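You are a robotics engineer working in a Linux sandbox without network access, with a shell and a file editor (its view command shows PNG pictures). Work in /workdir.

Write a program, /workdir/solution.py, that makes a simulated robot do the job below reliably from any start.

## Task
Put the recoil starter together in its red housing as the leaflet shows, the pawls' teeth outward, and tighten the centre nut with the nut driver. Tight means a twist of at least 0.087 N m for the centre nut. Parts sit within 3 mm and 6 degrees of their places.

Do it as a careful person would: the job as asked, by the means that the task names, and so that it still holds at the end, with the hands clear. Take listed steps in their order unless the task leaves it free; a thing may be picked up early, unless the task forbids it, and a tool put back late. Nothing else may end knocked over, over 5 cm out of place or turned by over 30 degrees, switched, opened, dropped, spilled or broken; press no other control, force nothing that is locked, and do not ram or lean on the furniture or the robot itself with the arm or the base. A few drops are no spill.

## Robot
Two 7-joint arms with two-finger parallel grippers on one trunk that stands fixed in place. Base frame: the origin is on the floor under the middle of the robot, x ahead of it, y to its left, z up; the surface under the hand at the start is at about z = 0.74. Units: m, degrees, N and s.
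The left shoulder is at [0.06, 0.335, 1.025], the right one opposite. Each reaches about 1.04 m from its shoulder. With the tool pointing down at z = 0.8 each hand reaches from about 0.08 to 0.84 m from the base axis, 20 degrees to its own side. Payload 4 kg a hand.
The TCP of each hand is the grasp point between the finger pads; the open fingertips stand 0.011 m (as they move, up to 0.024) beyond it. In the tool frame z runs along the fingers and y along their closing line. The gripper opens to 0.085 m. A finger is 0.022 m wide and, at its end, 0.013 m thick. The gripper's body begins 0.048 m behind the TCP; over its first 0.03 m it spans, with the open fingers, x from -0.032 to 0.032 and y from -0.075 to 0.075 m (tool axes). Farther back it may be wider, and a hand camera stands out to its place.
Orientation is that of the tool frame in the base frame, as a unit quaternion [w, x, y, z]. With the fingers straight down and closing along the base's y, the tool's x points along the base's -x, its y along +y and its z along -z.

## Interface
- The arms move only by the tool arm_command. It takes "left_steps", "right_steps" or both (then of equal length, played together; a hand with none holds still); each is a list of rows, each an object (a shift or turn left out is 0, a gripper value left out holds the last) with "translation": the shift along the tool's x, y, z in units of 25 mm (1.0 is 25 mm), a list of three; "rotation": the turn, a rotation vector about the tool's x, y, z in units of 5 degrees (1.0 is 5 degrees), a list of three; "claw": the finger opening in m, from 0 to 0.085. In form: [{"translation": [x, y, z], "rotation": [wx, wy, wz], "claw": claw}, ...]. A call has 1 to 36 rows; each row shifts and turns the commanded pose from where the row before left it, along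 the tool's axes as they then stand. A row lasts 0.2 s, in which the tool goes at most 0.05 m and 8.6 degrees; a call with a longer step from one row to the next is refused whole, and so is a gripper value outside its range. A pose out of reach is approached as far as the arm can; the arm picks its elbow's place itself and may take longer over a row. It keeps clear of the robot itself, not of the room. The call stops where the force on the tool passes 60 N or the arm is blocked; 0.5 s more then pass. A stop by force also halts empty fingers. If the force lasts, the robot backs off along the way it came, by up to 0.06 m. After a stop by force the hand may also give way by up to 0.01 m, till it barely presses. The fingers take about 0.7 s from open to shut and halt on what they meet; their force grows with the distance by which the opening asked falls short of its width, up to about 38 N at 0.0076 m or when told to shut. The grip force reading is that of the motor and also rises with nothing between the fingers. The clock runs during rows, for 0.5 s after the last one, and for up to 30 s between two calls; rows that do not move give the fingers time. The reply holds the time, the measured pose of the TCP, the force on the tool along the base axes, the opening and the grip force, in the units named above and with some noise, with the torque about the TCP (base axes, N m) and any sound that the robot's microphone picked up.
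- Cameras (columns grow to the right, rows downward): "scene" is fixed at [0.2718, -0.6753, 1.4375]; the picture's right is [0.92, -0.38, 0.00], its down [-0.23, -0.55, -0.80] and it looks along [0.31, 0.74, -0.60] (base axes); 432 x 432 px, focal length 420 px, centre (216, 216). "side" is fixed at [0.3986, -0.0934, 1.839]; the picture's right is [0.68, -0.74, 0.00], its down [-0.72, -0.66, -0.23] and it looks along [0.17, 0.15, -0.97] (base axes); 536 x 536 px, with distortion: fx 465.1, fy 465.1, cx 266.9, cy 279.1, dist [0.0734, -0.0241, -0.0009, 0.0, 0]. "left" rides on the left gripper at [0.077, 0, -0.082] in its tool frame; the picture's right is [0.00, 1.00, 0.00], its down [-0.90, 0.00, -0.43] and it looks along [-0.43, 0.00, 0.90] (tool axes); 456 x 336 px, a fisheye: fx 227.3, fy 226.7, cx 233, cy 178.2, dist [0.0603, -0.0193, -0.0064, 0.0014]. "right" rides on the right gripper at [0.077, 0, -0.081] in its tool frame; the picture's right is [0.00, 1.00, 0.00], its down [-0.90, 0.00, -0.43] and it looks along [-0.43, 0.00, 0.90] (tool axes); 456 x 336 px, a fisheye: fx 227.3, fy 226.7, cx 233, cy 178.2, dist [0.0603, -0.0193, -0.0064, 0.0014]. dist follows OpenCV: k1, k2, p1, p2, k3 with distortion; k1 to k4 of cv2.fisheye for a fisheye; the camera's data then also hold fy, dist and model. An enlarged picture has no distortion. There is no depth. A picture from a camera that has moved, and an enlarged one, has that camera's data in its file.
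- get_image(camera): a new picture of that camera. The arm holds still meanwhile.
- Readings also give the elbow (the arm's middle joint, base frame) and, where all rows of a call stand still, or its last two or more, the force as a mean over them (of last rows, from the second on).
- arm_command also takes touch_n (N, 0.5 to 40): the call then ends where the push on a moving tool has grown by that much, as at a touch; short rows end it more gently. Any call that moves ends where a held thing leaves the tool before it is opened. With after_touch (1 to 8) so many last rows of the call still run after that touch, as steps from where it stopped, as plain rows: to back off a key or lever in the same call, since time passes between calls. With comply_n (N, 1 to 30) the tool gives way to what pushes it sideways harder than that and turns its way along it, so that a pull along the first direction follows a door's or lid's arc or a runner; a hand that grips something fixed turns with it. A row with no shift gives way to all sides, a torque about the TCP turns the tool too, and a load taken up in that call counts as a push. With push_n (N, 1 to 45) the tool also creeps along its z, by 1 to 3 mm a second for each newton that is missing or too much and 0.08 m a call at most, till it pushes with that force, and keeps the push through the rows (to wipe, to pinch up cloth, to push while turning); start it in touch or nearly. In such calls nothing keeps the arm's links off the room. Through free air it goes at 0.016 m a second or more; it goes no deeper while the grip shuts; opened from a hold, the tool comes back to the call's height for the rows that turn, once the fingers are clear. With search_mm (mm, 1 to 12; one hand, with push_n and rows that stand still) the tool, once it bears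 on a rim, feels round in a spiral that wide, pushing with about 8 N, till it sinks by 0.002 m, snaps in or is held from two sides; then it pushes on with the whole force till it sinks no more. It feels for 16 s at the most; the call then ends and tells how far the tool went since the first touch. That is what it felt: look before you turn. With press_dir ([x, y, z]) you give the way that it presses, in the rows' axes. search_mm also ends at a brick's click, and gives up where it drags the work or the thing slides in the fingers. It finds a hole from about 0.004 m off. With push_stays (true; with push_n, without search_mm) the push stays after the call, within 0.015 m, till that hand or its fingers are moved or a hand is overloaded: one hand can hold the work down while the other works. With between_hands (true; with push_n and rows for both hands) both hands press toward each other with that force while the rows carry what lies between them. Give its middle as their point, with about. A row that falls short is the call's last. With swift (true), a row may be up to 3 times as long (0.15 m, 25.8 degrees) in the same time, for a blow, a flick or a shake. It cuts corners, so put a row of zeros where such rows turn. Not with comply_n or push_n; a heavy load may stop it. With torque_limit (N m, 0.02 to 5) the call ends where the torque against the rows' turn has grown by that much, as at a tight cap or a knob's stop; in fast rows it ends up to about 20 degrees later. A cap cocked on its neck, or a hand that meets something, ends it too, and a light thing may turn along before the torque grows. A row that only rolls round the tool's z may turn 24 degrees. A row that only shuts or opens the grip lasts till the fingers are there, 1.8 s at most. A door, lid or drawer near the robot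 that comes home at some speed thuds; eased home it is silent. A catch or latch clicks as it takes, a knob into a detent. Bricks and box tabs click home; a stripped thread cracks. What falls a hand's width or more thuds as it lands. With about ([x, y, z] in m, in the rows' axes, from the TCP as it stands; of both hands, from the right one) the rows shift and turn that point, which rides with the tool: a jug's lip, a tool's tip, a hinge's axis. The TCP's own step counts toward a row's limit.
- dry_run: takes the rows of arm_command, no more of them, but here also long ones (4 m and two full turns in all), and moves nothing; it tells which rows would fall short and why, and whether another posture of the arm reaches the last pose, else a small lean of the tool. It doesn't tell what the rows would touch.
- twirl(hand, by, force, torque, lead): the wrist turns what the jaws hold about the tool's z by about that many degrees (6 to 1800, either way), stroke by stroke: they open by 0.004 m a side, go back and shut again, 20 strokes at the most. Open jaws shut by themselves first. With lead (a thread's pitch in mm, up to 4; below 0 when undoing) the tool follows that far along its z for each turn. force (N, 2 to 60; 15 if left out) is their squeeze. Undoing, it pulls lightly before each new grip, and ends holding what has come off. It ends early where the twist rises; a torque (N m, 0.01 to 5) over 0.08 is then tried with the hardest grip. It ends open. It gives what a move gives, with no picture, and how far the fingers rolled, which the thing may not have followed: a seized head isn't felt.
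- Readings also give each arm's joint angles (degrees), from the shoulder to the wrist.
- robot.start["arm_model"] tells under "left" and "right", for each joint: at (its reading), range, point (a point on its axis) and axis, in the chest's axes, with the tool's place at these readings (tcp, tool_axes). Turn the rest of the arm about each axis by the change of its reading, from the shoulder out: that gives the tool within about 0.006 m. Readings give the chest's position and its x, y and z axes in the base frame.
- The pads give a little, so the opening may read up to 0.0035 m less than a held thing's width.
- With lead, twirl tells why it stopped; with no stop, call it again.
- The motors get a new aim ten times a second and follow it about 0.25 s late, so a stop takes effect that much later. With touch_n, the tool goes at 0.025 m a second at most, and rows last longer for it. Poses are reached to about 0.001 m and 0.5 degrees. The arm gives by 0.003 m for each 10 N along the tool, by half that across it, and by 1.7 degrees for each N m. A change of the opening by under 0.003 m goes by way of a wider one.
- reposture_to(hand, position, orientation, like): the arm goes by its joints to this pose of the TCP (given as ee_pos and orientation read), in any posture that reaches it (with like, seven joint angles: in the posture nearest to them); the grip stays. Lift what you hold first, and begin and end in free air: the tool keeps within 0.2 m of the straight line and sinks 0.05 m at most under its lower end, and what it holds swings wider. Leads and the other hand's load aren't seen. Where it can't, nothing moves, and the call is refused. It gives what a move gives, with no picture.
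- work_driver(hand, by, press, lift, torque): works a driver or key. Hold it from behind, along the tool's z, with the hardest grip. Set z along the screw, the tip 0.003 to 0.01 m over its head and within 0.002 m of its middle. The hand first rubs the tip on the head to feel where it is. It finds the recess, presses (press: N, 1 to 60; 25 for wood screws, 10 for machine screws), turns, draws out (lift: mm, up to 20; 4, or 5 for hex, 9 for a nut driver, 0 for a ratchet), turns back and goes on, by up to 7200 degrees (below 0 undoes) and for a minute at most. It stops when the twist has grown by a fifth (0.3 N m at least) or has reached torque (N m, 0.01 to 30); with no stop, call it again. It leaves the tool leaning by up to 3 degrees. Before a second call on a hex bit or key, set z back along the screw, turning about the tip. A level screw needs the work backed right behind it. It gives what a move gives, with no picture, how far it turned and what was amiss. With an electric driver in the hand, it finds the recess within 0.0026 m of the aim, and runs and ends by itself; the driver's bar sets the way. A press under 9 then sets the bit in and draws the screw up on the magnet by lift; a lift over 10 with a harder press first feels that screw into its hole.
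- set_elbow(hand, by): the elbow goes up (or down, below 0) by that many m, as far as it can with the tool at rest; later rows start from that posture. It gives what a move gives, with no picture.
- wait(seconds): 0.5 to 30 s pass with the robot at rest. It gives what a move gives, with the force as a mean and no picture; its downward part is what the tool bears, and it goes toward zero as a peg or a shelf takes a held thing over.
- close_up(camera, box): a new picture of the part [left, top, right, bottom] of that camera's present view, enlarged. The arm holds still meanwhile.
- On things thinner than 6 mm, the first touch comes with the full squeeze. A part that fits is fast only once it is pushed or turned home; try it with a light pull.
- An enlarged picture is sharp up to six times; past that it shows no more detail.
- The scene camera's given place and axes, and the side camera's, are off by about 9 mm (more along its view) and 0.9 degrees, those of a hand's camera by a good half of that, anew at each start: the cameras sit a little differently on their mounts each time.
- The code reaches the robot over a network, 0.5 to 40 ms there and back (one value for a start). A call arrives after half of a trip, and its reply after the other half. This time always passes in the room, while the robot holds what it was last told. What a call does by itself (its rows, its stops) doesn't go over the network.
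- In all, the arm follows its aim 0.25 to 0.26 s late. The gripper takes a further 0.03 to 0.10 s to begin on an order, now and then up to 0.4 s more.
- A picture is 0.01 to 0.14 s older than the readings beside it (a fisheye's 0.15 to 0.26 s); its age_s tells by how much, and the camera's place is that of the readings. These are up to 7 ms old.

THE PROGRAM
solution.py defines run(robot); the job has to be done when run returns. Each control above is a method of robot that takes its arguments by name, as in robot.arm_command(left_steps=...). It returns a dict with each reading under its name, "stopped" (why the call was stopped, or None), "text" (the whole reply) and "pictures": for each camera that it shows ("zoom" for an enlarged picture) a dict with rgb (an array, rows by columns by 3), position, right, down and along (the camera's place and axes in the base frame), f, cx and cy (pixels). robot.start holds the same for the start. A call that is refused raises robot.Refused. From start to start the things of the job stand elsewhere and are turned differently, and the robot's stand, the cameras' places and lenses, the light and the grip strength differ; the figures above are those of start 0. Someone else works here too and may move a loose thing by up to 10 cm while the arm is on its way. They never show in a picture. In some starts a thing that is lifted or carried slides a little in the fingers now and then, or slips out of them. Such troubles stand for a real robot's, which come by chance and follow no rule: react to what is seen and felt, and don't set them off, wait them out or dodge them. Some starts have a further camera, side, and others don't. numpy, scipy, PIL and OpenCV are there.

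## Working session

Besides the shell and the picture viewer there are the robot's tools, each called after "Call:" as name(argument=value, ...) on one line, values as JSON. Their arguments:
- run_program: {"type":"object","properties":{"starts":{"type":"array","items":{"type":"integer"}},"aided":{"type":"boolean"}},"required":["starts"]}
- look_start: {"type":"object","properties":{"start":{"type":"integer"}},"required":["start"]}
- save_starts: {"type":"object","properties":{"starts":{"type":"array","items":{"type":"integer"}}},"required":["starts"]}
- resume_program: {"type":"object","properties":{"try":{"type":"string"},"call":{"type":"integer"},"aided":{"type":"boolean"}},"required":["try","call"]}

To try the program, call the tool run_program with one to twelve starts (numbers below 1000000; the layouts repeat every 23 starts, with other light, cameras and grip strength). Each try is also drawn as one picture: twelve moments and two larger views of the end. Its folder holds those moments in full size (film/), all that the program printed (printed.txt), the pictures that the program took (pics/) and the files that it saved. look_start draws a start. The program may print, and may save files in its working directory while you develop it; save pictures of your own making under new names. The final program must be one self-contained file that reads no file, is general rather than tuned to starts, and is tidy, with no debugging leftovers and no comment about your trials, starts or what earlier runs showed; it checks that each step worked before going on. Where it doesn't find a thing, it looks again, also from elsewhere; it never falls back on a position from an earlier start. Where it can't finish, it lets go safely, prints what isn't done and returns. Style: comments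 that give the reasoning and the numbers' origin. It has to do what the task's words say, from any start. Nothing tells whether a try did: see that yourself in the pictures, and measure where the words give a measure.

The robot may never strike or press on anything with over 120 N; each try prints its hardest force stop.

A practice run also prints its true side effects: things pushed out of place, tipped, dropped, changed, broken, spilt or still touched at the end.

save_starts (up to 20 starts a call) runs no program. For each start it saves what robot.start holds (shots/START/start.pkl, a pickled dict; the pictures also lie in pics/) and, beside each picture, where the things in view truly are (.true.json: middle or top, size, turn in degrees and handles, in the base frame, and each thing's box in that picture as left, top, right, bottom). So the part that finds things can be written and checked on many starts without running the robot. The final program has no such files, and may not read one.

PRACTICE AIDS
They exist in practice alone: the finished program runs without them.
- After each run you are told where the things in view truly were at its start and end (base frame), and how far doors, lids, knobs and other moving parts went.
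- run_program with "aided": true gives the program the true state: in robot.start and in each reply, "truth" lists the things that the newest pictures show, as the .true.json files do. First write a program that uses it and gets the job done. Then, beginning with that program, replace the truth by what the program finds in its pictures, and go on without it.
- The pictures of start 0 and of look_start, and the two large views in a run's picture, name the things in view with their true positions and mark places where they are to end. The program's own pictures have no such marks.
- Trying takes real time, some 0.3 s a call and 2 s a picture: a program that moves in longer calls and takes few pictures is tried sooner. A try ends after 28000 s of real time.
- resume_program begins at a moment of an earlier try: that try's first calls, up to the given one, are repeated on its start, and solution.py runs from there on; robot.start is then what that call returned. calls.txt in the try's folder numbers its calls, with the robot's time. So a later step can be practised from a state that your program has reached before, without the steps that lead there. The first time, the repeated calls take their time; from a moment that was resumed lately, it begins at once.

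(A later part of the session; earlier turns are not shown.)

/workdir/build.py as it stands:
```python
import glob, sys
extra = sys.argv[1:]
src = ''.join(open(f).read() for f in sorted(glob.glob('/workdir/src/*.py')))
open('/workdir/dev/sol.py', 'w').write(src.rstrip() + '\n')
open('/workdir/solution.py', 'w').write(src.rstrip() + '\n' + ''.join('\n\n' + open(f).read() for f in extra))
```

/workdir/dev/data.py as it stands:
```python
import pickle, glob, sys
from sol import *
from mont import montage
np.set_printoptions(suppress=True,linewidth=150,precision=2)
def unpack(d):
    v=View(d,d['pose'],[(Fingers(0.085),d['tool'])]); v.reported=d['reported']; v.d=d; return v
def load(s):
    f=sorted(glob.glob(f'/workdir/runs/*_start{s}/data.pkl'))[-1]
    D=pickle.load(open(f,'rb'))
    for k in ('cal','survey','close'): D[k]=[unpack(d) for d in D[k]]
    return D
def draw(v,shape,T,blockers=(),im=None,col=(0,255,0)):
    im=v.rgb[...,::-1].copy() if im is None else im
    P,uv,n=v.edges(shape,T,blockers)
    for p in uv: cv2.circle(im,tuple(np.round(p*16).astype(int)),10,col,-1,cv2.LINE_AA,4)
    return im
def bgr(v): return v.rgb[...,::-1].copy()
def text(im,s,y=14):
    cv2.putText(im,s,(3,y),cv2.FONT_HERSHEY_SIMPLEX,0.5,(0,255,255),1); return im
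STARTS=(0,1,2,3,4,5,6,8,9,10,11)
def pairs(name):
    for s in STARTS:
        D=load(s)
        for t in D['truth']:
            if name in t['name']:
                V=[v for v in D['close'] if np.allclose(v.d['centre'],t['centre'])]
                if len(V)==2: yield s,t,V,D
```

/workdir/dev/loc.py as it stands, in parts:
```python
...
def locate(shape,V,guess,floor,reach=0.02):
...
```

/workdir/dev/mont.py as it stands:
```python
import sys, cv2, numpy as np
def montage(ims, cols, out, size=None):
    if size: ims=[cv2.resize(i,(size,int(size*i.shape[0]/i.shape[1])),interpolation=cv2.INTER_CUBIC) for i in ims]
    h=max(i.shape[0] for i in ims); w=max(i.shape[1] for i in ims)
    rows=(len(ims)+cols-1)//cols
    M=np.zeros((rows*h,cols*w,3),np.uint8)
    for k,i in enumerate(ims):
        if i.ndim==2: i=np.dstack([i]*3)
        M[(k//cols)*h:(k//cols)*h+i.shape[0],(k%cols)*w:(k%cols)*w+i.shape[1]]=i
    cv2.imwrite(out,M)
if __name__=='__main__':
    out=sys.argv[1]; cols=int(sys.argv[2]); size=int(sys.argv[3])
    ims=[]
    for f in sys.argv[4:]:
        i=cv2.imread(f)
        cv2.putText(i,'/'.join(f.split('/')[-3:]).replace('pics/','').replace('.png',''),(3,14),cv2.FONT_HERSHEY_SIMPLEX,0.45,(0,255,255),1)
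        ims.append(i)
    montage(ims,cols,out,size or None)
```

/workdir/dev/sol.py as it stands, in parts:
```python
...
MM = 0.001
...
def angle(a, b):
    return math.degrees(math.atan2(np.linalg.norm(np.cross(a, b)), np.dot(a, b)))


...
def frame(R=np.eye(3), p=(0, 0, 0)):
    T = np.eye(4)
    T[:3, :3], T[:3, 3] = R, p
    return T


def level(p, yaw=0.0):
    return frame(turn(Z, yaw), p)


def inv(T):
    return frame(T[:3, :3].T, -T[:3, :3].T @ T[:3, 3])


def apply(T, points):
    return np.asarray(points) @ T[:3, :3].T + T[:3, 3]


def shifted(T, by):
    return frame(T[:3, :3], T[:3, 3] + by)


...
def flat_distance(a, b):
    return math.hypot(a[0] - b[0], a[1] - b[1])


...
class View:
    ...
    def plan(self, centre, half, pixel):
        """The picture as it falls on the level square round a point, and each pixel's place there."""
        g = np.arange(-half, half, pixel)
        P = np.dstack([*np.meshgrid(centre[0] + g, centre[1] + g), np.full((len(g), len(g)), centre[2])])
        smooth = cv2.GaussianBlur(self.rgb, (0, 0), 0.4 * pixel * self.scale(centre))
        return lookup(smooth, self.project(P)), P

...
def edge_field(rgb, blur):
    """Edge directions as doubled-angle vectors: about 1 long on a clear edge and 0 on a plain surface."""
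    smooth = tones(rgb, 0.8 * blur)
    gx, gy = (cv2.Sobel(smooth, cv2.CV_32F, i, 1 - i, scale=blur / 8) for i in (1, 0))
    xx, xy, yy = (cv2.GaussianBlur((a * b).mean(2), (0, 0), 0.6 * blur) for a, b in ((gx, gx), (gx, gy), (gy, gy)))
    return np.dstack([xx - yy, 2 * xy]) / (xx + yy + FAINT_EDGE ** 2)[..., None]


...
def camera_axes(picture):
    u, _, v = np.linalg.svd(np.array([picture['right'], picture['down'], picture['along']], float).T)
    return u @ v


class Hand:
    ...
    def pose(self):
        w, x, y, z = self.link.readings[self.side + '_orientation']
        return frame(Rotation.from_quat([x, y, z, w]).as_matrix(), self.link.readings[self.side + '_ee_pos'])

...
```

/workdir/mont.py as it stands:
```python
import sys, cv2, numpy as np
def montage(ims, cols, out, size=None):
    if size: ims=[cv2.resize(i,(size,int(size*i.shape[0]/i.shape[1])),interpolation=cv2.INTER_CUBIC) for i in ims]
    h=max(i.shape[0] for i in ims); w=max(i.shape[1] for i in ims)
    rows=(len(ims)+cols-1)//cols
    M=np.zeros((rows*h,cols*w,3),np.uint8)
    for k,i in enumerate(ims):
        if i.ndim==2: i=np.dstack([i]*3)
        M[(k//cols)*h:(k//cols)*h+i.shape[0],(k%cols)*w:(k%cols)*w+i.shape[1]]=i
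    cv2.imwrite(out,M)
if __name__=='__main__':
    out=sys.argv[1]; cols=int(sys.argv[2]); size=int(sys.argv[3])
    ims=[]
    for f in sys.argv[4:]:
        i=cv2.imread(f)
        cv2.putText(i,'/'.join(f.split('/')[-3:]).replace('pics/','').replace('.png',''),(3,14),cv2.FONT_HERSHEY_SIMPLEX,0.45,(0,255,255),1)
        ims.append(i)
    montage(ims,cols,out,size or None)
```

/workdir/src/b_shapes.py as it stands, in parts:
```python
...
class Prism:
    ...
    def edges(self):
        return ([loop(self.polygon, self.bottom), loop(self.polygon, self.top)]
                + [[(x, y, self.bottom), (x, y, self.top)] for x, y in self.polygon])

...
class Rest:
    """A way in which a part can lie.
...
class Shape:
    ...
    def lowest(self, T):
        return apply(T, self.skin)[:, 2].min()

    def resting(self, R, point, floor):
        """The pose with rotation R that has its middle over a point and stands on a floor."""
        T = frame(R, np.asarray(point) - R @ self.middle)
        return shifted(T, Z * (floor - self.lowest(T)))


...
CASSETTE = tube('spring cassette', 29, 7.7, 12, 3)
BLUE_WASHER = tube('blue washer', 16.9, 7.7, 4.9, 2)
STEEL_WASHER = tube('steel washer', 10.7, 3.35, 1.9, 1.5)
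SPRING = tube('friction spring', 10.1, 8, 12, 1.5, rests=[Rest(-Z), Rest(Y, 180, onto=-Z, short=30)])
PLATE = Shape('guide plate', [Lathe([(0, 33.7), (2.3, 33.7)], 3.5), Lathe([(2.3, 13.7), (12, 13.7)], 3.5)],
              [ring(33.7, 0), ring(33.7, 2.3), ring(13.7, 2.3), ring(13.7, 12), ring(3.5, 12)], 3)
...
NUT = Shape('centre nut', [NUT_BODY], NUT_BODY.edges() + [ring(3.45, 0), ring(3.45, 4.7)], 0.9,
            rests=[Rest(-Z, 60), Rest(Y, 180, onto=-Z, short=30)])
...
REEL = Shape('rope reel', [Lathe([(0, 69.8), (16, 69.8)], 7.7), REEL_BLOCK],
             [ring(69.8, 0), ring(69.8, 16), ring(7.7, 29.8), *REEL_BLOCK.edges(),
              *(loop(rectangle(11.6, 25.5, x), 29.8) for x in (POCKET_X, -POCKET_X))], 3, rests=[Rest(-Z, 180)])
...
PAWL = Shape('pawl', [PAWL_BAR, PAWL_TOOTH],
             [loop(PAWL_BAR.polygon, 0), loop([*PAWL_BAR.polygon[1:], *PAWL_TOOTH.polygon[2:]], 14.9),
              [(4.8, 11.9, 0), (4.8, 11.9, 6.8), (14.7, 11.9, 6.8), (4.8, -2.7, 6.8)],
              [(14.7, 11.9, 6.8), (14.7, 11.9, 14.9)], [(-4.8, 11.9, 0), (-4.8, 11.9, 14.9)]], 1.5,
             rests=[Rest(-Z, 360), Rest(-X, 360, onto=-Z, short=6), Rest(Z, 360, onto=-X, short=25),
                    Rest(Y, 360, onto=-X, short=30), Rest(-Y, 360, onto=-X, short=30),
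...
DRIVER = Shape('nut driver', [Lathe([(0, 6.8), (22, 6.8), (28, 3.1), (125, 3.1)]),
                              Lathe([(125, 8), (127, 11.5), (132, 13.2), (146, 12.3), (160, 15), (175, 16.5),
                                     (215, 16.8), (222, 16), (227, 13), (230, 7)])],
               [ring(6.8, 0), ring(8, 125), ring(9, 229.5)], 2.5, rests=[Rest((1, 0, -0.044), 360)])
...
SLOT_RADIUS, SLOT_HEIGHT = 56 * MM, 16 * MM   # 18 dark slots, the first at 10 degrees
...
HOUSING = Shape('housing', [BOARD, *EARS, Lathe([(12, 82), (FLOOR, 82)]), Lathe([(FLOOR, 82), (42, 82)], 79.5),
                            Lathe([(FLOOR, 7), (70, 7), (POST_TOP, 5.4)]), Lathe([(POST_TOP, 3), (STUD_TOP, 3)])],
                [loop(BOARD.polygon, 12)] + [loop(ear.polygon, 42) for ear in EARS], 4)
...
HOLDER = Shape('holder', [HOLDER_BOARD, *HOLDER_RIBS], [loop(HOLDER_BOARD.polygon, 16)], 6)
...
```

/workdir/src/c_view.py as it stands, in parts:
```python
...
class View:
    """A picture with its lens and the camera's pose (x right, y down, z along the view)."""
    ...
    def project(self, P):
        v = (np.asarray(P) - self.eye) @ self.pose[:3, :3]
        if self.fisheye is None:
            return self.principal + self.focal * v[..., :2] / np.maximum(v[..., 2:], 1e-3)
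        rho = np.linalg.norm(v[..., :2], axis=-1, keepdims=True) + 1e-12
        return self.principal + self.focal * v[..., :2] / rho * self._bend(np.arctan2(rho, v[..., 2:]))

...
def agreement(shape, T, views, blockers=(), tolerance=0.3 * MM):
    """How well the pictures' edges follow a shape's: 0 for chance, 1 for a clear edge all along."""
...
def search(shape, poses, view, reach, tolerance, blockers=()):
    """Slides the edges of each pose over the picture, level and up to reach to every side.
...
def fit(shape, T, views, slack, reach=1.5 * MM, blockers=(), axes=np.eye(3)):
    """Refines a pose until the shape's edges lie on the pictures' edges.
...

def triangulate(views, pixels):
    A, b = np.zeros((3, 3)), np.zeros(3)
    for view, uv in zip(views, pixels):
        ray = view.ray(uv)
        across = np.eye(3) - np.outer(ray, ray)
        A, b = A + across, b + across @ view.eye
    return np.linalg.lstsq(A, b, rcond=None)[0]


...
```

View /workdir/v/a.png

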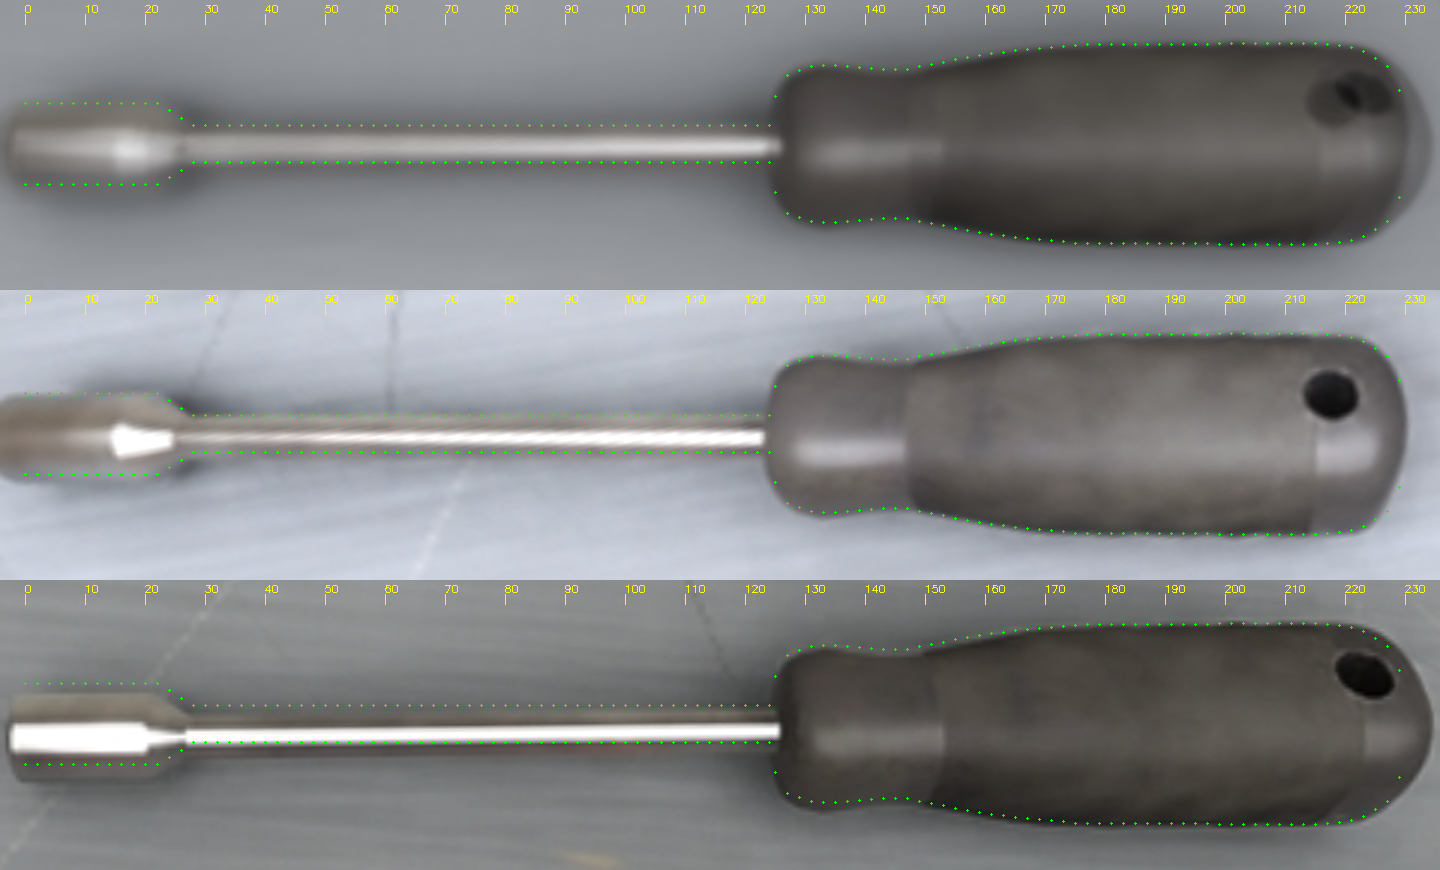

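```bash
cd /workdir
python3 - <<'EOF'
s=open('src/c_view.py').read()
s=s.replace('''def triangulate(views''','''def locate(shape, views, guess, floor, reach=20 * MM, blockers=()):
    """Finds how a part lies near a guess, from pictures taken from two sides. Returns (agreement, pose)."""
    step = math.degrees(2.4 * MM / shape.radius)        # its far corners are then within about 1 mm
    poses = [shape.resting(R, guess, floor) for rest in shape.rests for R in rest.rotations(min(step, 12))]
    centres = np.array([shape.centre(T) for T in poses])
    scores, spots = 0, []
    for view in views:
        maps, shifts = search(shape, poses, view, reach, 0.7 * MM, blockers)
        maps = (maps - 0.05 * np.linalg.norm(shifts, axis=2) / reach).reshape(len(poses), -1)      # of twins, the nearer
        scores = scores + maps.max(1)
        spots.append(view.project(centres + shifts.reshape(-1, 3)[maps.argmax(1)]))
    results = []
    for i in np.argsort(-scores)[:4]:
        T = shifted(poses[i], triangulate(views, [uv[i] for uv in spots]) - centres[i])
        if abs(T[2, 3] - poses[i][2, 3]) < 40 * MM:
            T = fit(shape, T, views, [3 * MM] * 3 + [3, 3, 10], blockers=blockers)
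            results.append((agreement(shape, T, views, blockers), T))
    return max(results, key=lambda result: result[0], default=(0.0, poses[0]))


def triangulate(views''')
open('src/c_view.py','w').write(s)
EOF
cat > src/e_bench.py <<'EOF'
# ------------------------------------------------------------------------------------------------- bench

class Thing:
    def __init__(self, shape, pose, fixed=False):
        self.shape, self.pose, self.fixed = shape, pose, fixed

    @property
    def centre(self):
        return self.shape.centre(self.pose)

    @property
    def bottom(self):
        return self.shape.lowest(self.pose)

    @property
    def rest(self):
        return min(self.shape.rests, key=lambda rest: angle(self.pose[:3, :3] @ rest.down, -Z))

    def skin(self):
        return apply(self.pose, self.shape.skin)

    def distance(self, P):
        return self.shape.distance(apply(inv(self.pose), P))


class Bench:
    """What is known of the table and the things on it."""

    def __init__(self, housing_pose):
        self.housing = Thing(HOUSING, housing_pose, fixed=True)
        self.table = housing_pose[2, 3]
        self.things = [self.housing]

    def near(self, point, radius, ignore=None):
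        return [thing for thing in self.things
                if thing is not ignore and flat_distance(thing.centre, point) < radius + thing.shape.radius]

    def floor(self, point, ignore=None):
        """The height of what lies under a point."""
        plumb = np.array([*point[:2], self.table]) + np.outer(np.arange(0.1, 0, -0.25 * MM), Z)
        inside = np.any([thing.distance(plumb) < 0 for thing in self.near(point, 0, ignore)] + [0 * plumb[:, 2]], axis=0)
        return plumb[inside.argmax(), 2] if inside.any() else self.table

    def land(self, shape, T, eye, ignore=None):
        """Slides a pose along the line of sight until it rests on something, or returns None if it never does."""
        centre = shape.centre(T)
        for height in self.table + np.arange(66, -1, -2) * MM:
            point = centre + (eye - centre) / (eye[2] - centre[2]) * (height - shape.lowest(T))
            if abs(self.floor(point, ignore) - height) < 1.5 * MM:
                return shape.resting(T[:3, :3], point, self.floor(point, ignore))
        return None

    def sightings(self, shape, views, ignore=None):
        """Where the views may show a part, as (agreement, pose), best first."""
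        tolerance = np.clip(0.04 * shape.radius, 0.7 * MM, 2.5 * MM)
        rotations = [R for rest in shape.rests for R in rest.rotations(min(15, math.degrees(3 * tolerance / shape.radius)))]
        found = []
        for view in views:
            poses = [shape.resting(R, view.target, self.table + 6 * MM) for R in rotations]
            maps, shifts = search(shape, poses, view, view.radius, tolerance)
            best = maps.max(0)
            peaks = np.argwhere((best >= cv2.dilate(best, np.ones((15, 15), np.uint8))) & (best > 0.2))
            for i, j in sorted(peaks, key=lambda peak: -best[tuple(peak)])[:5]:
                T = shifted(poses[maps[:, i, j].argmax()], shifts[i, j])
                found.append((best[i, j], T, view))
        return found
EOF
python3 build.py dev/collect.py; cd dev; cat >> data.py <<'EOF'
def load_all(s):
    import json
    D=load(s); d=sorted(glob.glob(f'/workdir/runs/*_start{s}/data.pkl'))[-1][:-9]
    fs=sorted(glob.glob(d+'/pics/*left.json')+glob.glob(d+'/pics/*right.json'))[-6:]
    D['wide']=[]
    for f,v in zip(fs,D['survey'][1::3]):
        j=json.load(open(f)); j['rgb']=cv2.imread(f[:-4]+'png')[...,::-1].copy()
        w=View(j,frame(camera_axes(j),v.d['tool'][:3,3])@D['mounts'][v.d['side']][0],v.blockers); w.target=v.d['tile'].copy(); w.target[2]=.74; w.radius=.3; D['wide'].append(w)
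    for v in D['survey']: v.target=v.d['tile'].copy(); v.target[2]=.74; v.radius=.13
    D['bench']=Bench(level([*D['H'][:2],D['H'][2]-SLOT_HEIGHT],D['yaw']))
    return D
EOF
cat > sv.py <<'EOF'
from data import *
import time
KIND={'holder':HOLDER,'reel':REEL,'cassette':CASSETTE,'plate':PLATE,'driver':DRIVER,'blue':BLUE_WASHER,'steel':STEEL_WASHER,'friction':SPRING,'centre nut':NUT}
HOLDER.rests=[Rest(-Z,180)]
for name in sys.argv[1:]:
  shape=KIND[name]
  for s in STARTS:
    D=load_all(s); B=D['bench']; t=[t for t in D['truth'] if name in t['name']][0]; t0=time.time()
    F=B.sightings(shape,D['wide'] if shape.radius>.025 else D['survey']); F.sort(key=lambda f:-f[0])
    good=[f for f in F if flat_distance(shape.centre(f[1]),t['centre'])<.015]; bad=[f for f in F if flat_distance(shape.centre(f[1]),t['centre'])>=.015]
    print(name,s,['%.2f'%f[0] for f in good[:3]],' | '.join('%.2f (%.2f %.2f)'%(f[0],*shape.centre(f[1])[:2]) for f in bad[:4]),round(time.time()-t0,1))
EOF
(python3 sv.py holder reel cassette plate > /tmp/a.txt &  python3 sv.py driver blue steel friction "centre nut" > /tmp/b.txt; wait); cat /tmp/a.txt /tmp/b.txt | tr -d "'"
```

```text
Still running in the background as job /tmp/bash_jobs.1000/8702dbcfc86a (pid 2190).
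```

```bash
cat /tmp/a.txt /tmp/b.txt | tr -d "'"; top -bn1 | head -12; python3 -c "import cv2; print(cv2.__version__, cv2.getNumThreads())"; nproc
```

```text
holder 0 [0.74, 0.71, 0.55] 0.66 (0.56 0.07) | 0.65 (0.56 0.03) | 0.59 (0.56 0.08) | 0.52 (0.51 -0.44) 18.6
holder 1 [0.73, 0.71] 0.67 (0.56 0.12) | 0.67 (0.56 0.08) | 0.65 (0.55 0.08) | 0.55 (0.33 -0.10) 14.4
holder 2 [0.71, 0.68, 0.54] 0.66 (0.55 0.07) | 0.66 (0.56 0.03) | 0.57 (0.56 0.07) | 0.50 (0.52 -0.24) 14.7
holder 3 [0.75, 0.70, 0.63] 0.69 (0.56 -0.02) | 0.61 (0.56 0.02) | 0.49 (0.50 0.02) | 0.47 (0.56 -0.02) 17.6
holder 4 [0.73, 0.68] 0.65 (0.56 0.17) | 0.65 (0.56 0.13) | 0.59 (0.56 0.15) | 0.55 (0.50 -0.14) 16.6
holder 5 [0.72, 0.62, 0.46] 0.67 (0.56 0.08) | 0.66 (0.56 0.12) | 0.65 (0.56 0.08) | 0.56 (0.33 -0.20) 16.3
holder 6 [0.73, 0.71, 0.62] 0.65 (0.51 -0.02) | 0.64 (0.51 0.02) | 0.50 (0.27 -0.12) | 0.50 (0.27 -0.03) 15.8
holder 8 [0.72, 0.71, 0.38] 0.67 (0.56 0.08) | 0.67 (0.56 0.12) | 0.67 (0.56 0.08) | 0.53 (0.50 -0.16) 11.9
holder 9 [0.72, 0.72] 0.69 (0.51 0.08) | 0.66 (0.51 0.08) | 0.63 (0.51 0.12) | 0.53 (0.27 -0.03) 14.3
holder 10 [0.70, 0.68, 0.46] 0.70 (0.56 0.08) | 0.68 (0.56 0.12) | 0.60 (0.56 0.08) | 0.51 (0.34 -0.19) 16.1
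holder 11 [0.72, 0.70, 0.42] 0.68 (0.56 0.12) | 0.67 (0.56 0.08) | 0.64 (0.55 0.08) | 0.48 (0.32 -0.03) 14.2
reel 0 [0.78, 0.71, 0.25] 0.40 (0.89 -0.12) | 0.36 (0.88 -0.12) | 0.35 (0.60 0.09) | 0.35 (0.89 -0.15) 7.3
reel 1 [0.69, 0.63, 0.33] 0.40 (0.87 0.07) | 0.37 (0.87 0.11) | 0.36 (0.59 0.06) | 0.36 (0.89 0.22) 10.3
reel 2 [0.75, 0.73] 0.39 (0.88 -0.06) | 0.38 (0.88 0.10) | 0.36 (0.60 0.25) | 0.35 (0.60 0.09) 7.8
reel 3 [0.79, 0.72, 0.40] 0.39 (0.86 -0.17) | 0.35 (0.86 -0.01) | 0.35 (0.87 -0.17) | 0.34 (0.60 0.04) 7.4
reel 4 [0.70, 0.61, 0.57] 0.35 (0.89 0.02) | 0.35 (0.89 0.03) | 0.33 (0.89 0.15) | 0.32 (0.89 0.17) 9.4
reel 5 [0.69, 0.68, 0.52] 0.36 (0.89 -0.07) | 0.36 (0.88 0.09) | 0.36 (0.89 0.06) | 0.33 (0.59 0.06) 8.7
reel 6 [0.75, 0.72] 0.35 (0.82 0.06) | 0.34 (0.81 -0.06) | 0.34 (0.80 -0.06) | 0.33 (0.82 0.09) 9.2
reel 8 [0.76, 0.71, 0.41] 0.33 (0.88 -0.00) | 0.32 (0.89 -0.02) | 0.31 (0.52 0.06) | 0.30 (0.39 0.03) 7.9
reel 9 [0.78, 0.74, 0.67] 0.36 (0.84 -0.02) | 0.35 (0.54 0.06) | 0.34 (0.83 0.14) | 0.34 (0.84 -0.02) 7.0
reel 10 [0.76, 0.71, 0.27] 0.40 (0.89 0.18) | 0.38 (0.87 0.05) | 0.37 (0.59 0.06) | 0.35 (0.86 0.03) 7.4
reel 11 [0.76, 0.75, 0.67] 0.41 (0.89 0.05) | 0.38 (0.87 -0.11) | 0.36 (0.87 -0.12) | 0.36 (0.59 0.06) 9.7
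cassette 0 [0.65, 0.57] 0.84 (0.89 -0.13) | 0.74 (0.74 -0.28) | 0.71 (0.74 -0.27) | 0.70 (0.73 -0.26) 2.6
cassette 1 [0.77, 0.70] 0.86 (0.87 0.09) | 0.85 (0.87 0.10) | 0.72 (0.73 -0.21) | 0.71 (0.73 -0.19) 2.6
cassette 2 [0.83, 0.77] 0.84 (0.88 -0.07) | 0.76 (0.88 -0.08) | 0.72 (0.74 -0.23) | 0.70 (0.74 -0.22) 2.6
cassette 3 [0.75, 0.74] 0.85 (0.87 -0.18) | 0.72 (0.74 -0.29) | 0.70 (0.74 -0.27) | 0.67 (0.74 -0.28) 2.6
cassette 4 [0.92, 0.89, 0.63] 0.84 (0.89 0.03) | 0.74 (0.90 0.02) | 0.67 (0.73 -0.09) | 0.65 (0.73 -0.08) 2.6
cassette 5 [0.74, 0.68, 0.60] 0.68 (0.66 -0.17) | 0.68 (0.89 0.08) | 0.66 (0.90 0.07) | 0.63 (0.66 -0.16) 2.5
cassette 6 [0.92, 0.76] 0.87 (0.80 -0.07) | 0.81 (0.80 -0.08) | 0.69 (0.82 0.07) | 0.68 (0.63 -0.36) 2.6
cassette 8 [0.94, 0.76] 0.70 (0.75 -0.13) | 0.62 (0.74 -0.13) | 0.60 (0.90 -0.01) | 0.59 (0.90 -0.02) 2.7
cassette 9 [0.89, 0.79] 0.81 (0.85 -0.03) | 0.77 (0.85 -0.02) | 0.68 (0.64 -0.12) | 0.64 (0.85 -0.04) 2.7
cassette 10 [0.67, 0.63, 0.39] 0.84 (0.86 0.04) | 0.83 (0.86 0.04) | 0.75 (0.76 -0.22) | 0.73 (0.76 -0.22) 3.2
cassette 11 [0.92, 0.88] 0.88 (0.87 -0.12) | 0.72 (0.87 -0.13) | 0.70 (0.71 -0.09) | 0.64 (0.71 -0.08) 3.2
plate 0 [0.82, 0.77, 0.72] 0.53 (0.79 0.21) | 0.52 (0.79 0.22) | 0.52 (0.89 -0.14) | 0.50 (0.90 -0.13) 2.0
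plate 1 [0.80, 0.77, 0.72] 0.80 (0.88 0.09) | 0.75 (0.88 0.10) | 0.47 (0.74 0.32) | 0.46 (0.74 0.31) 2.1
plate 2 [0.80, 0.78, 0.73] 0.79 (0.89 -0.06) | 0.72 (0.89 -0.08) | 0.55 (0.75 0.24) | 0.46 (0.59 0.10) 2.2
plate 3 [0.77, 0.77, 0.60] 0.79 (0.88 -0.17) | 0.56 (0.87 -0.19) | 0.54 (0.83 0.25) | 0.53 (0.88 -0.15) 2.2
plate 4 [0.72, 0.72] 0.58 (0.75 0.38) | 0.55 (0.74 0.38) | 0.55 (0.89 0.02) | 0.50 (0.74 0.38) 2.1
plate 5 [0.77, 0.74, 0.25] 0.56 (0.90 0.08) | 0.56 (0.75 0.37) | 0.49 (0.75 0.36) | 0.48 (0.74 0.37) 2.0
plate 6 [0.83, 0.76] 0.73 (0.81 -0.07) | 0.69 (0.80 -0.08) | 0.56 (0.69 0.26) | 0.54 (0.83 0.08) 2.2
plate 8 [0.77, 0.77] 0.48 (0.70 0.32) | 0.45 (0.60 0.14) | 0.44 (0.50 0.07) | 0.44 (0.51 0.14) 2.3
plate 9 [0.78, 0.74] 0.59 (0.68 0.24) | 0.55 (0.85 -0.04) | 0.46 (0.68 0.24) | 0.45 (0.46 0.15) 1.9
plate 10 [0.76, 0.72, 0.61] 0.80 (0.87 0.04) | 0.79 (0.87 0.03) | 0.49 (0.75 0.33) | 0.49 (0.75 0.33) 1.9
plate 11 [0.76, 0.76] 0.83 (0.87 -0.12) | 0.66 (0.88 -0.14) | 0.55 (0.67 0.29) | 0.51 (0.67 0.29) 2.0
top - 10:46:43 up  1:10,  0 users,  load average: 1.21, 1.34, 0.99
Tasks: 76 total, 2 running, 74 sleep, 0 d-sleep, 0 stopped, 0 zombie
%Cpu(s): 52.4 us,  0.0 sy,  0.0 ni, 47.6 id,  0.0 wa,  0.0 hi,  0.0 si,  0.0 st 
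MiB Mem :   3987.3 total,   3121.3 free,    508.6 used,    576.9 buff/cache     
MiB Swap:      0.0 total,      0.0 free,      0.0 used.   3478.6 avail Mem 

  PID USER      PR  NI    VIRT    RES    SHR S  %CPU  %MEM     TIME+ COMMAND
 2200 agent     20   0  704476 238248  57576 R  98.2   5.8  10:25.80 python3.13
    1 root      10 -10   67204  12660   9632 S   0.0   0.3   0:19.55 process_a+
    2 root      20   0       0      0      0 S   0.0   0.0   0:00.00 kthreadd
    3 root      20   0       0      0      0 S   0.0   0.0   0:00.00 pool_work+
    4 root       0 -20       0      0      0 I   0.0   0.0   0:00.00 kworker/R+
4.12.0 2
2
```

```bash
sleep 60; cat /tmp/b.txt | tr -d "'"; ps aux | grep sv.py | head -3
```

```text
agent     2358  0.0  0.0   4320  2604 ?        S    10:47   0:00 grep sv.py
```

```bash
sleep 120; cat /tmp/b.txt | tr -d "'"; ps aux | grep sv.py | head -1
```

```text
driver 0 [0.84] 0.70 (0.33 -0.31) | 0.69 (0.83 0.65) | 0.69 (0.32 0.65) | 0.68 (0.32 0.83) 29.3
driver 1 [0.77] 0.70 (0.32 -0.67) | 0.68 (0.83 -0.31) | 0.68 (0.32 -0.49) | 0.68 (0.32 -0.31) 27.2
driver 2 [0.81, 0.68] 0.68 (0.35 -0.31) | 0.66 (0.35 -0.49) | 0.65 (0.86 -0.49) | 0.63 (0.35 -0.67) 29.2
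driver 3 [0.76, 0.72] 0.66 (0.84 0.47) | 0.66 (0.84 0.65) | 0.64 (0.84 0.83) | 0.64 (0.33 0.83) 27.2
driver 4 [0.76, 0.54] 0.66 (0.36 -0.31) | 0.66 (0.36 -0.67) | 0.66 (0.84 -0.67) | 0.65 (0.84 -0.31) 23.2
driver 5 [0.69, 0.67] 0.65 (0.84 0.03) | 0.64 (0.87 0.43) | 0.64 (0.85 -0.48) | 0.64 (0.85 -0.30) 26.3
driver 6 [0.84, 0.59] 0.68 (0.28 0.47) | 0.67 (0.29 0.65) | 0.66 (0.78 0.83) | 0.66 (0.80 0.47) 24.8
driver 8 [0.76, 0.66] 0.69 (0.34 0.46) | 0.69 (0.34 0.64) | 0.68 (0.34 0.82) | 0.67 (0.89 0.45) 23.4
driver 9 [0.82, 0.75] 0.68 (0.28 -0.67) | 0.67 (0.28 -0.49) | 0.65 (0.27 -0.31) | 0.64 (0.79 -0.31) 26.9
driver 10 [0.79] 0.68 (0.84 -0.67) | 0.68 (0.83 -0.30) | 0.67 (0.84 -0.48) | 0.66 (0.36 -0.67) 23.2
driver 11 [0.78, 0.63] 0.67 (0.35 -0.31) | 0.64 (0.34 0.83) | 0.64 (0.34 0.65) | 0.64 (0.34 0.47) 21.2
blue 0 [0.93, 0.32] 0.61 (0.79 0.21) | 0.54 (0.75 -0.27) | 0.49 (0.75 -0.28) | 0.47 (0.60 -0.26) 3.5
blue 1 [0.92] 0.93 (0.74 0.31) | 0.47 (0.74 -0.21) | 0.44 (0.57 0.36) | 0.43 (0.46 0.05) 3.9
blue 2 [0.93, 0.31] 0.92 (0.75 0.24) | 0.62 (0.75 0.24) | 0.53 (0.44 -0.35) | 0.51 (0.87 0.21) 4.3
blue 3 [0.93] 0.91 (0.83 0.25) | 0.76 (0.83 0.25) | 0.50 (0.85 0.11) | 0.49 (0.85 0.10) 3.9
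blue 4 [0.93] 0.88 (0.75 0.38) | 0.53 (0.74 -0.09) | 0.49 (0.74 -0.09) | 0.43 (0.63 -0.14) 5.1
blue 5 [0.92, 0.37] 0.89 (0.75 0.36) | 0.49 (0.84 0.20) | 0.44 (0.51 0.39) | 0.42 (0.55 -0.20) 3.8
blue 6 [0.95] 0.92 (0.69 0.26) | 0.78 (0.69 0.26) | 0.48 (0.80 0.21) | 0.48 (0.80 -0.09) 4.3
blue 8 [0.84, 0.53, 0.33] 0.94 (0.70 0.32) | 0.48 (0.45 -0.29) | 0.47 (0.58 -0.03) | 0.45 (0.75 -0.14) 3.6
blue 9 [0.79, 0.60, 0.33] 0.91 (0.68 0.24) | 0.61 (0.68 0.24) | 0.50 (0.81 0.26) | 0.48 (0.58 0.02) 4.0
blue 10 [0.94, 0.32] 0.90 (0.75 0.34) | 0.52 (0.77 -0.22) | 0.47 (0.57 -0.23) | 0.47 (0.77 -0.09) 3.4
blue 11 [0.94, 0.48] 0.96 (0.67 0.29) | 0.65 (0.67 0.29) | 0.54 (0.72 -0.08) | 0.50 (0.87 0.16) 3.7
steel 0 [0.97, 0.46] 0.77 (0.79 0.22) | 0.65 (0.72 -0.15) | 0.53 (0.55 0.05) | 0.50 (0.60 0.13) 3.4
steel 1 [0.96, 0.47, 0.35] 0.85 (0.74 0.31) | 0.71 (0.46 0.05) | 0.55 (0.55 0.10) | 0.52 (0.45 0.10) 3.8
steel 2 [0.96, 0.44] 0.82 (0.75 0.24) | 0.73 (0.44 -0.35) | 0.64 (0.75 0.24) | 0.57 (0.55 0.05) 6.5
steel 3 [0.98, 0.45, 0.38] 0.82 (0.83 0.25) | 0.78 (0.53 -0.07) | 0.77 (0.83 0.25) | 0.76 (0.83 0.25) 3.6
steel 4 [0.97, 0.45, 0.39] 0.85 (0.75 0.38) | 0.81 (0.70 -0.11) | 0.64 (0.70 -0.11) | 0.51 (0.70 -0.11) 3.1
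steel 5 [0.94, 0.45] 0.82 (0.75 0.36) | 0.76 (0.47 0.02) | 0.54 (0.55 0.10) | 0.48 (0.45 0.10) 3.7
steel 6 [0.97, 0.54, 0.42] 0.88 (0.69 0.26) | 0.76 (0.69 0.25) | 0.62 (0.80 -0.09) | 0.57 (0.81 -0.09) 3.6
steel 8 [0.97, 0.48, 0.40] 0.86 (0.70 0.32) | 0.75 (0.45 -0.29) | 0.71 (0.45 -0.29) | 0.57 (0.55 0.10) 3.5
steel 9 [0.97, 0.47, 0.41] 0.82 (0.68 0.24) | 0.82 (0.58 0.02) | 0.60 (0.68 0.24) | 0.55 (0.85 -0.03) 3.8
steel 10 [0.97, 0.47] 0.85 (0.75 0.33) | 0.69 (0.77 -0.09) | 0.68 (0.77 -0.09) | 0.55 (0.87 0.04) 3.3
steel 11 [0.96, 0.43] 0.88 (0.67 0.29) | 0.80 (0.68 0.29) | 0.72 (0.64 -0.26) | 0.57 (0.87 -0.12) 3.1
friction 0 [0.72] 0.76 (0.90 -0.10) | 0.76 (0.65 0.05) | 0.73 (0.78 0.21) | 0.73 (0.65 0.06) 20.4
friction 1 [0.78] 0.85 (0.73 0.31) | 0.81 (0.65 0.10) | 0.75 (0.65 0.11) | 0.73 (0.57 0.36) 24.4
friction 2 [0.84] 0.85 (0.75 0.24) | 0.76 (0.89 -0.04) | 0.75 (0.65 0.05) | 0.71 (0.60 0.27) 22.9
friction 3 [0.91] 0.86 (0.83 0.25) | 0.83 (0.83 0.25) | 0.74 (0.65 0.00) | 0.71 (0.65 0.01) 23.2
friction 4 [0.78, 0.54] 0.83 (0.74 0.38) | 0.75 (0.65 0.15) | 0.74 (0.65 0.17) | 0.71 (0.86 0.26) 21.2
friction 5 [0.81] 0.84 (0.74 0.36) | 0.80 (0.65 0.10) | 0.75 (0.65 0.11) | 0.75 (0.86 0.04) 21.3
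friction 6 [] 0.85 (0.69 0.26) | 0.79 (0.69 0.25) | 0.79 (0.60 0.00) | 0.77 (0.60 -0.02) 23.4
friction 8 [0.79, 0.63] 0.83 (0.70 0.32) | 0.78 (0.65 0.10) | 0.74 (0.65 0.11) | 0.72 (0.65 0.12) 19.8
friction 9 [0.93] 0.84 (0.67 0.24) | 0.79 (0.60 0.10) | 0.78 (0.51 0.48) | 0.77 (0.46 0.49) 24.9
friction 10 [0.75, 0.75] 0.83 (0.75 0.33) | 0.77 (0.65 0.10) | 0.72 (0.65 0.11) | 0.70 (0.65 0.09) 26.0
friction 11 [0.85, 0.43] 0.95 (0.67 0.29) | 0.79 (0.65 0.10) | 0.77 (0.87 -0.10) | 0.75 (0.65 0.11) 23.1
centre nut 0 [0.66] 0.77 (0.55 0.11) | 0.77 (0.55 0.10) | 0.77 (0.57 0.00) | 0.76 (0.58 -0.01) 15.9
centre nut 1 [0.59] 0.78 (0.55 0.05) | 0.78 (0.55 0.04) | 0.72 (0.55 0.16) | 0.72 (0.64 0.10) 15.2
centre nut 2 [] 0.79 (0.55 0.11) | 0.78 (0.55 0.10) | 0.76 (0.55 0.11) | 0.76 (0.57 0.00) 13.5
centre nut 3 [0.72, 0.62] 0.78 (0.55 -0.07) | 0.78 (0.55 0.05) | 0.78 (0.55 -0.05) | 0.78 (0.55 0.06) 13.6
centre nut 4 [0.59] 0.78 (0.55 0.10) | 0.78 (0.55 0.21) | 0.77 (0.55 0.20) | 0.77 (0.55 0.09) 13.9
centre nut 5 [] 0.79 (0.56 0.04) | 0.79 (0.56 0.05) | 0.78 (0.55 0.16) | 0.78 (0.55 0.15) 13.7
centre nut 6 [] 0.78 (0.50 -0.06) | 0.78 (0.51 0.05) | 0.78 (0.51 -0.05) | 0.76 (0.51 0.06) 13.5
centre nut 8 [0.70] 0.78 (0.56 0.05) | 0.78 (0.55 0.15) | 0.78 (0.55 0.16) | 0.78 (0.56 0.04) 14.3
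centre nut 9 [0.65] 0.79 (0.51 0.16) | 0.79 (0.50 0.05) | 0.79 (0.50 0.04) | 0.79 (0.51 0.15) 15.8
centre nut 10 [] 0.77 (0.56 0.16) | 0.77 (0.55 0.15) | 0.76 (0.55 0.04) | 0.75 (0.55 0.05) 14.8
centre nut 11 [0.62] 0.79 (0.55 0.16) | 0.78 (0.55 0.15) | 0.76 (0.57 0.05) | 0.75 (0.56 0.16) 15.7
agent     2383  0.0  0.0   4320  2692 ?        S    10:50   0:00 grep sv.py
```

```bash
cd /workdir/dev; python3 - <<'EOF'
import numpy as np, cv2, time
from scipy import fft
f=np.random.rand(600,600,2).astype(np.float32); t=np.random.rand(61,61,2).astype(np.float32)
def T(n,g):
    t0=time.time()
    for _ in range(10): g()
    print(n,(time.time()-t0)*100,'ms')
T('match',lambda:cv2.matchTemplate(f,t,cv2.TM_CCORR))
a,b=cv2.split(f); c,d=cv2.split(t)
T('match1',lambda:cv2.matchTemplate(a,c,cv2.TM_CCORR)+cv2.matchTemplate(b,d,cv2.TM_CCORR))
T('filter',lambda:cv2.filter2D(a,-1,c)+cv2.filter2D(b,-1,d))
F=fft.fft2(a+1j*b)
T('fft',lambda:fft.ifft2(F*np.conj(fft.fft2(c+1j*d,(600,600)))).real)
Fa,Fb=fft.rfft2(a),fft.rfft2(b)
T('rfft',lambda:fft.irfft2(Fa*np.conj(fft.rfft2(c,(600,600)))+Fb*np.conj(fft.rfft2(d,(600,600)))))
from data import *
D=load_all(0); v=D['survey'][4]
T('plan',lambda:v.plan(v.target,.14,.47*MM))
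im,P=v.plan(v.target,.14,.47*MM)
T('field',lambda:edge_field(im,1.5)); T('proj',lambda:v.inside(v.project(P)))
T('edges',lambda:v.edges(SPRING,level(v.target))); T('edges',lambda:v.edges(PAWL,level(v.target)));T('edges',lambda:v.edges(DRIVER,level(v.target)))
v.blockers=[]
T('edges',lambda:v.edges(PAWL,level(v.target)))
EOF
```

```text
match 42.76714324951172 ms
match1 12.434244155883789 ms
filter 46.623897552490234 ms
fft 17.451763153076172 ms
rfft 16.03231430053711 ms
plan 53.415775299072266 ms
field 64.19367790222168 ms
proj 46.736812591552734 ms
edges 8.618021011352539 ms
edges 6.3320159912109375 ms
edges 10.557723045349121 ms
edges 1.2752294540405273 ms
```

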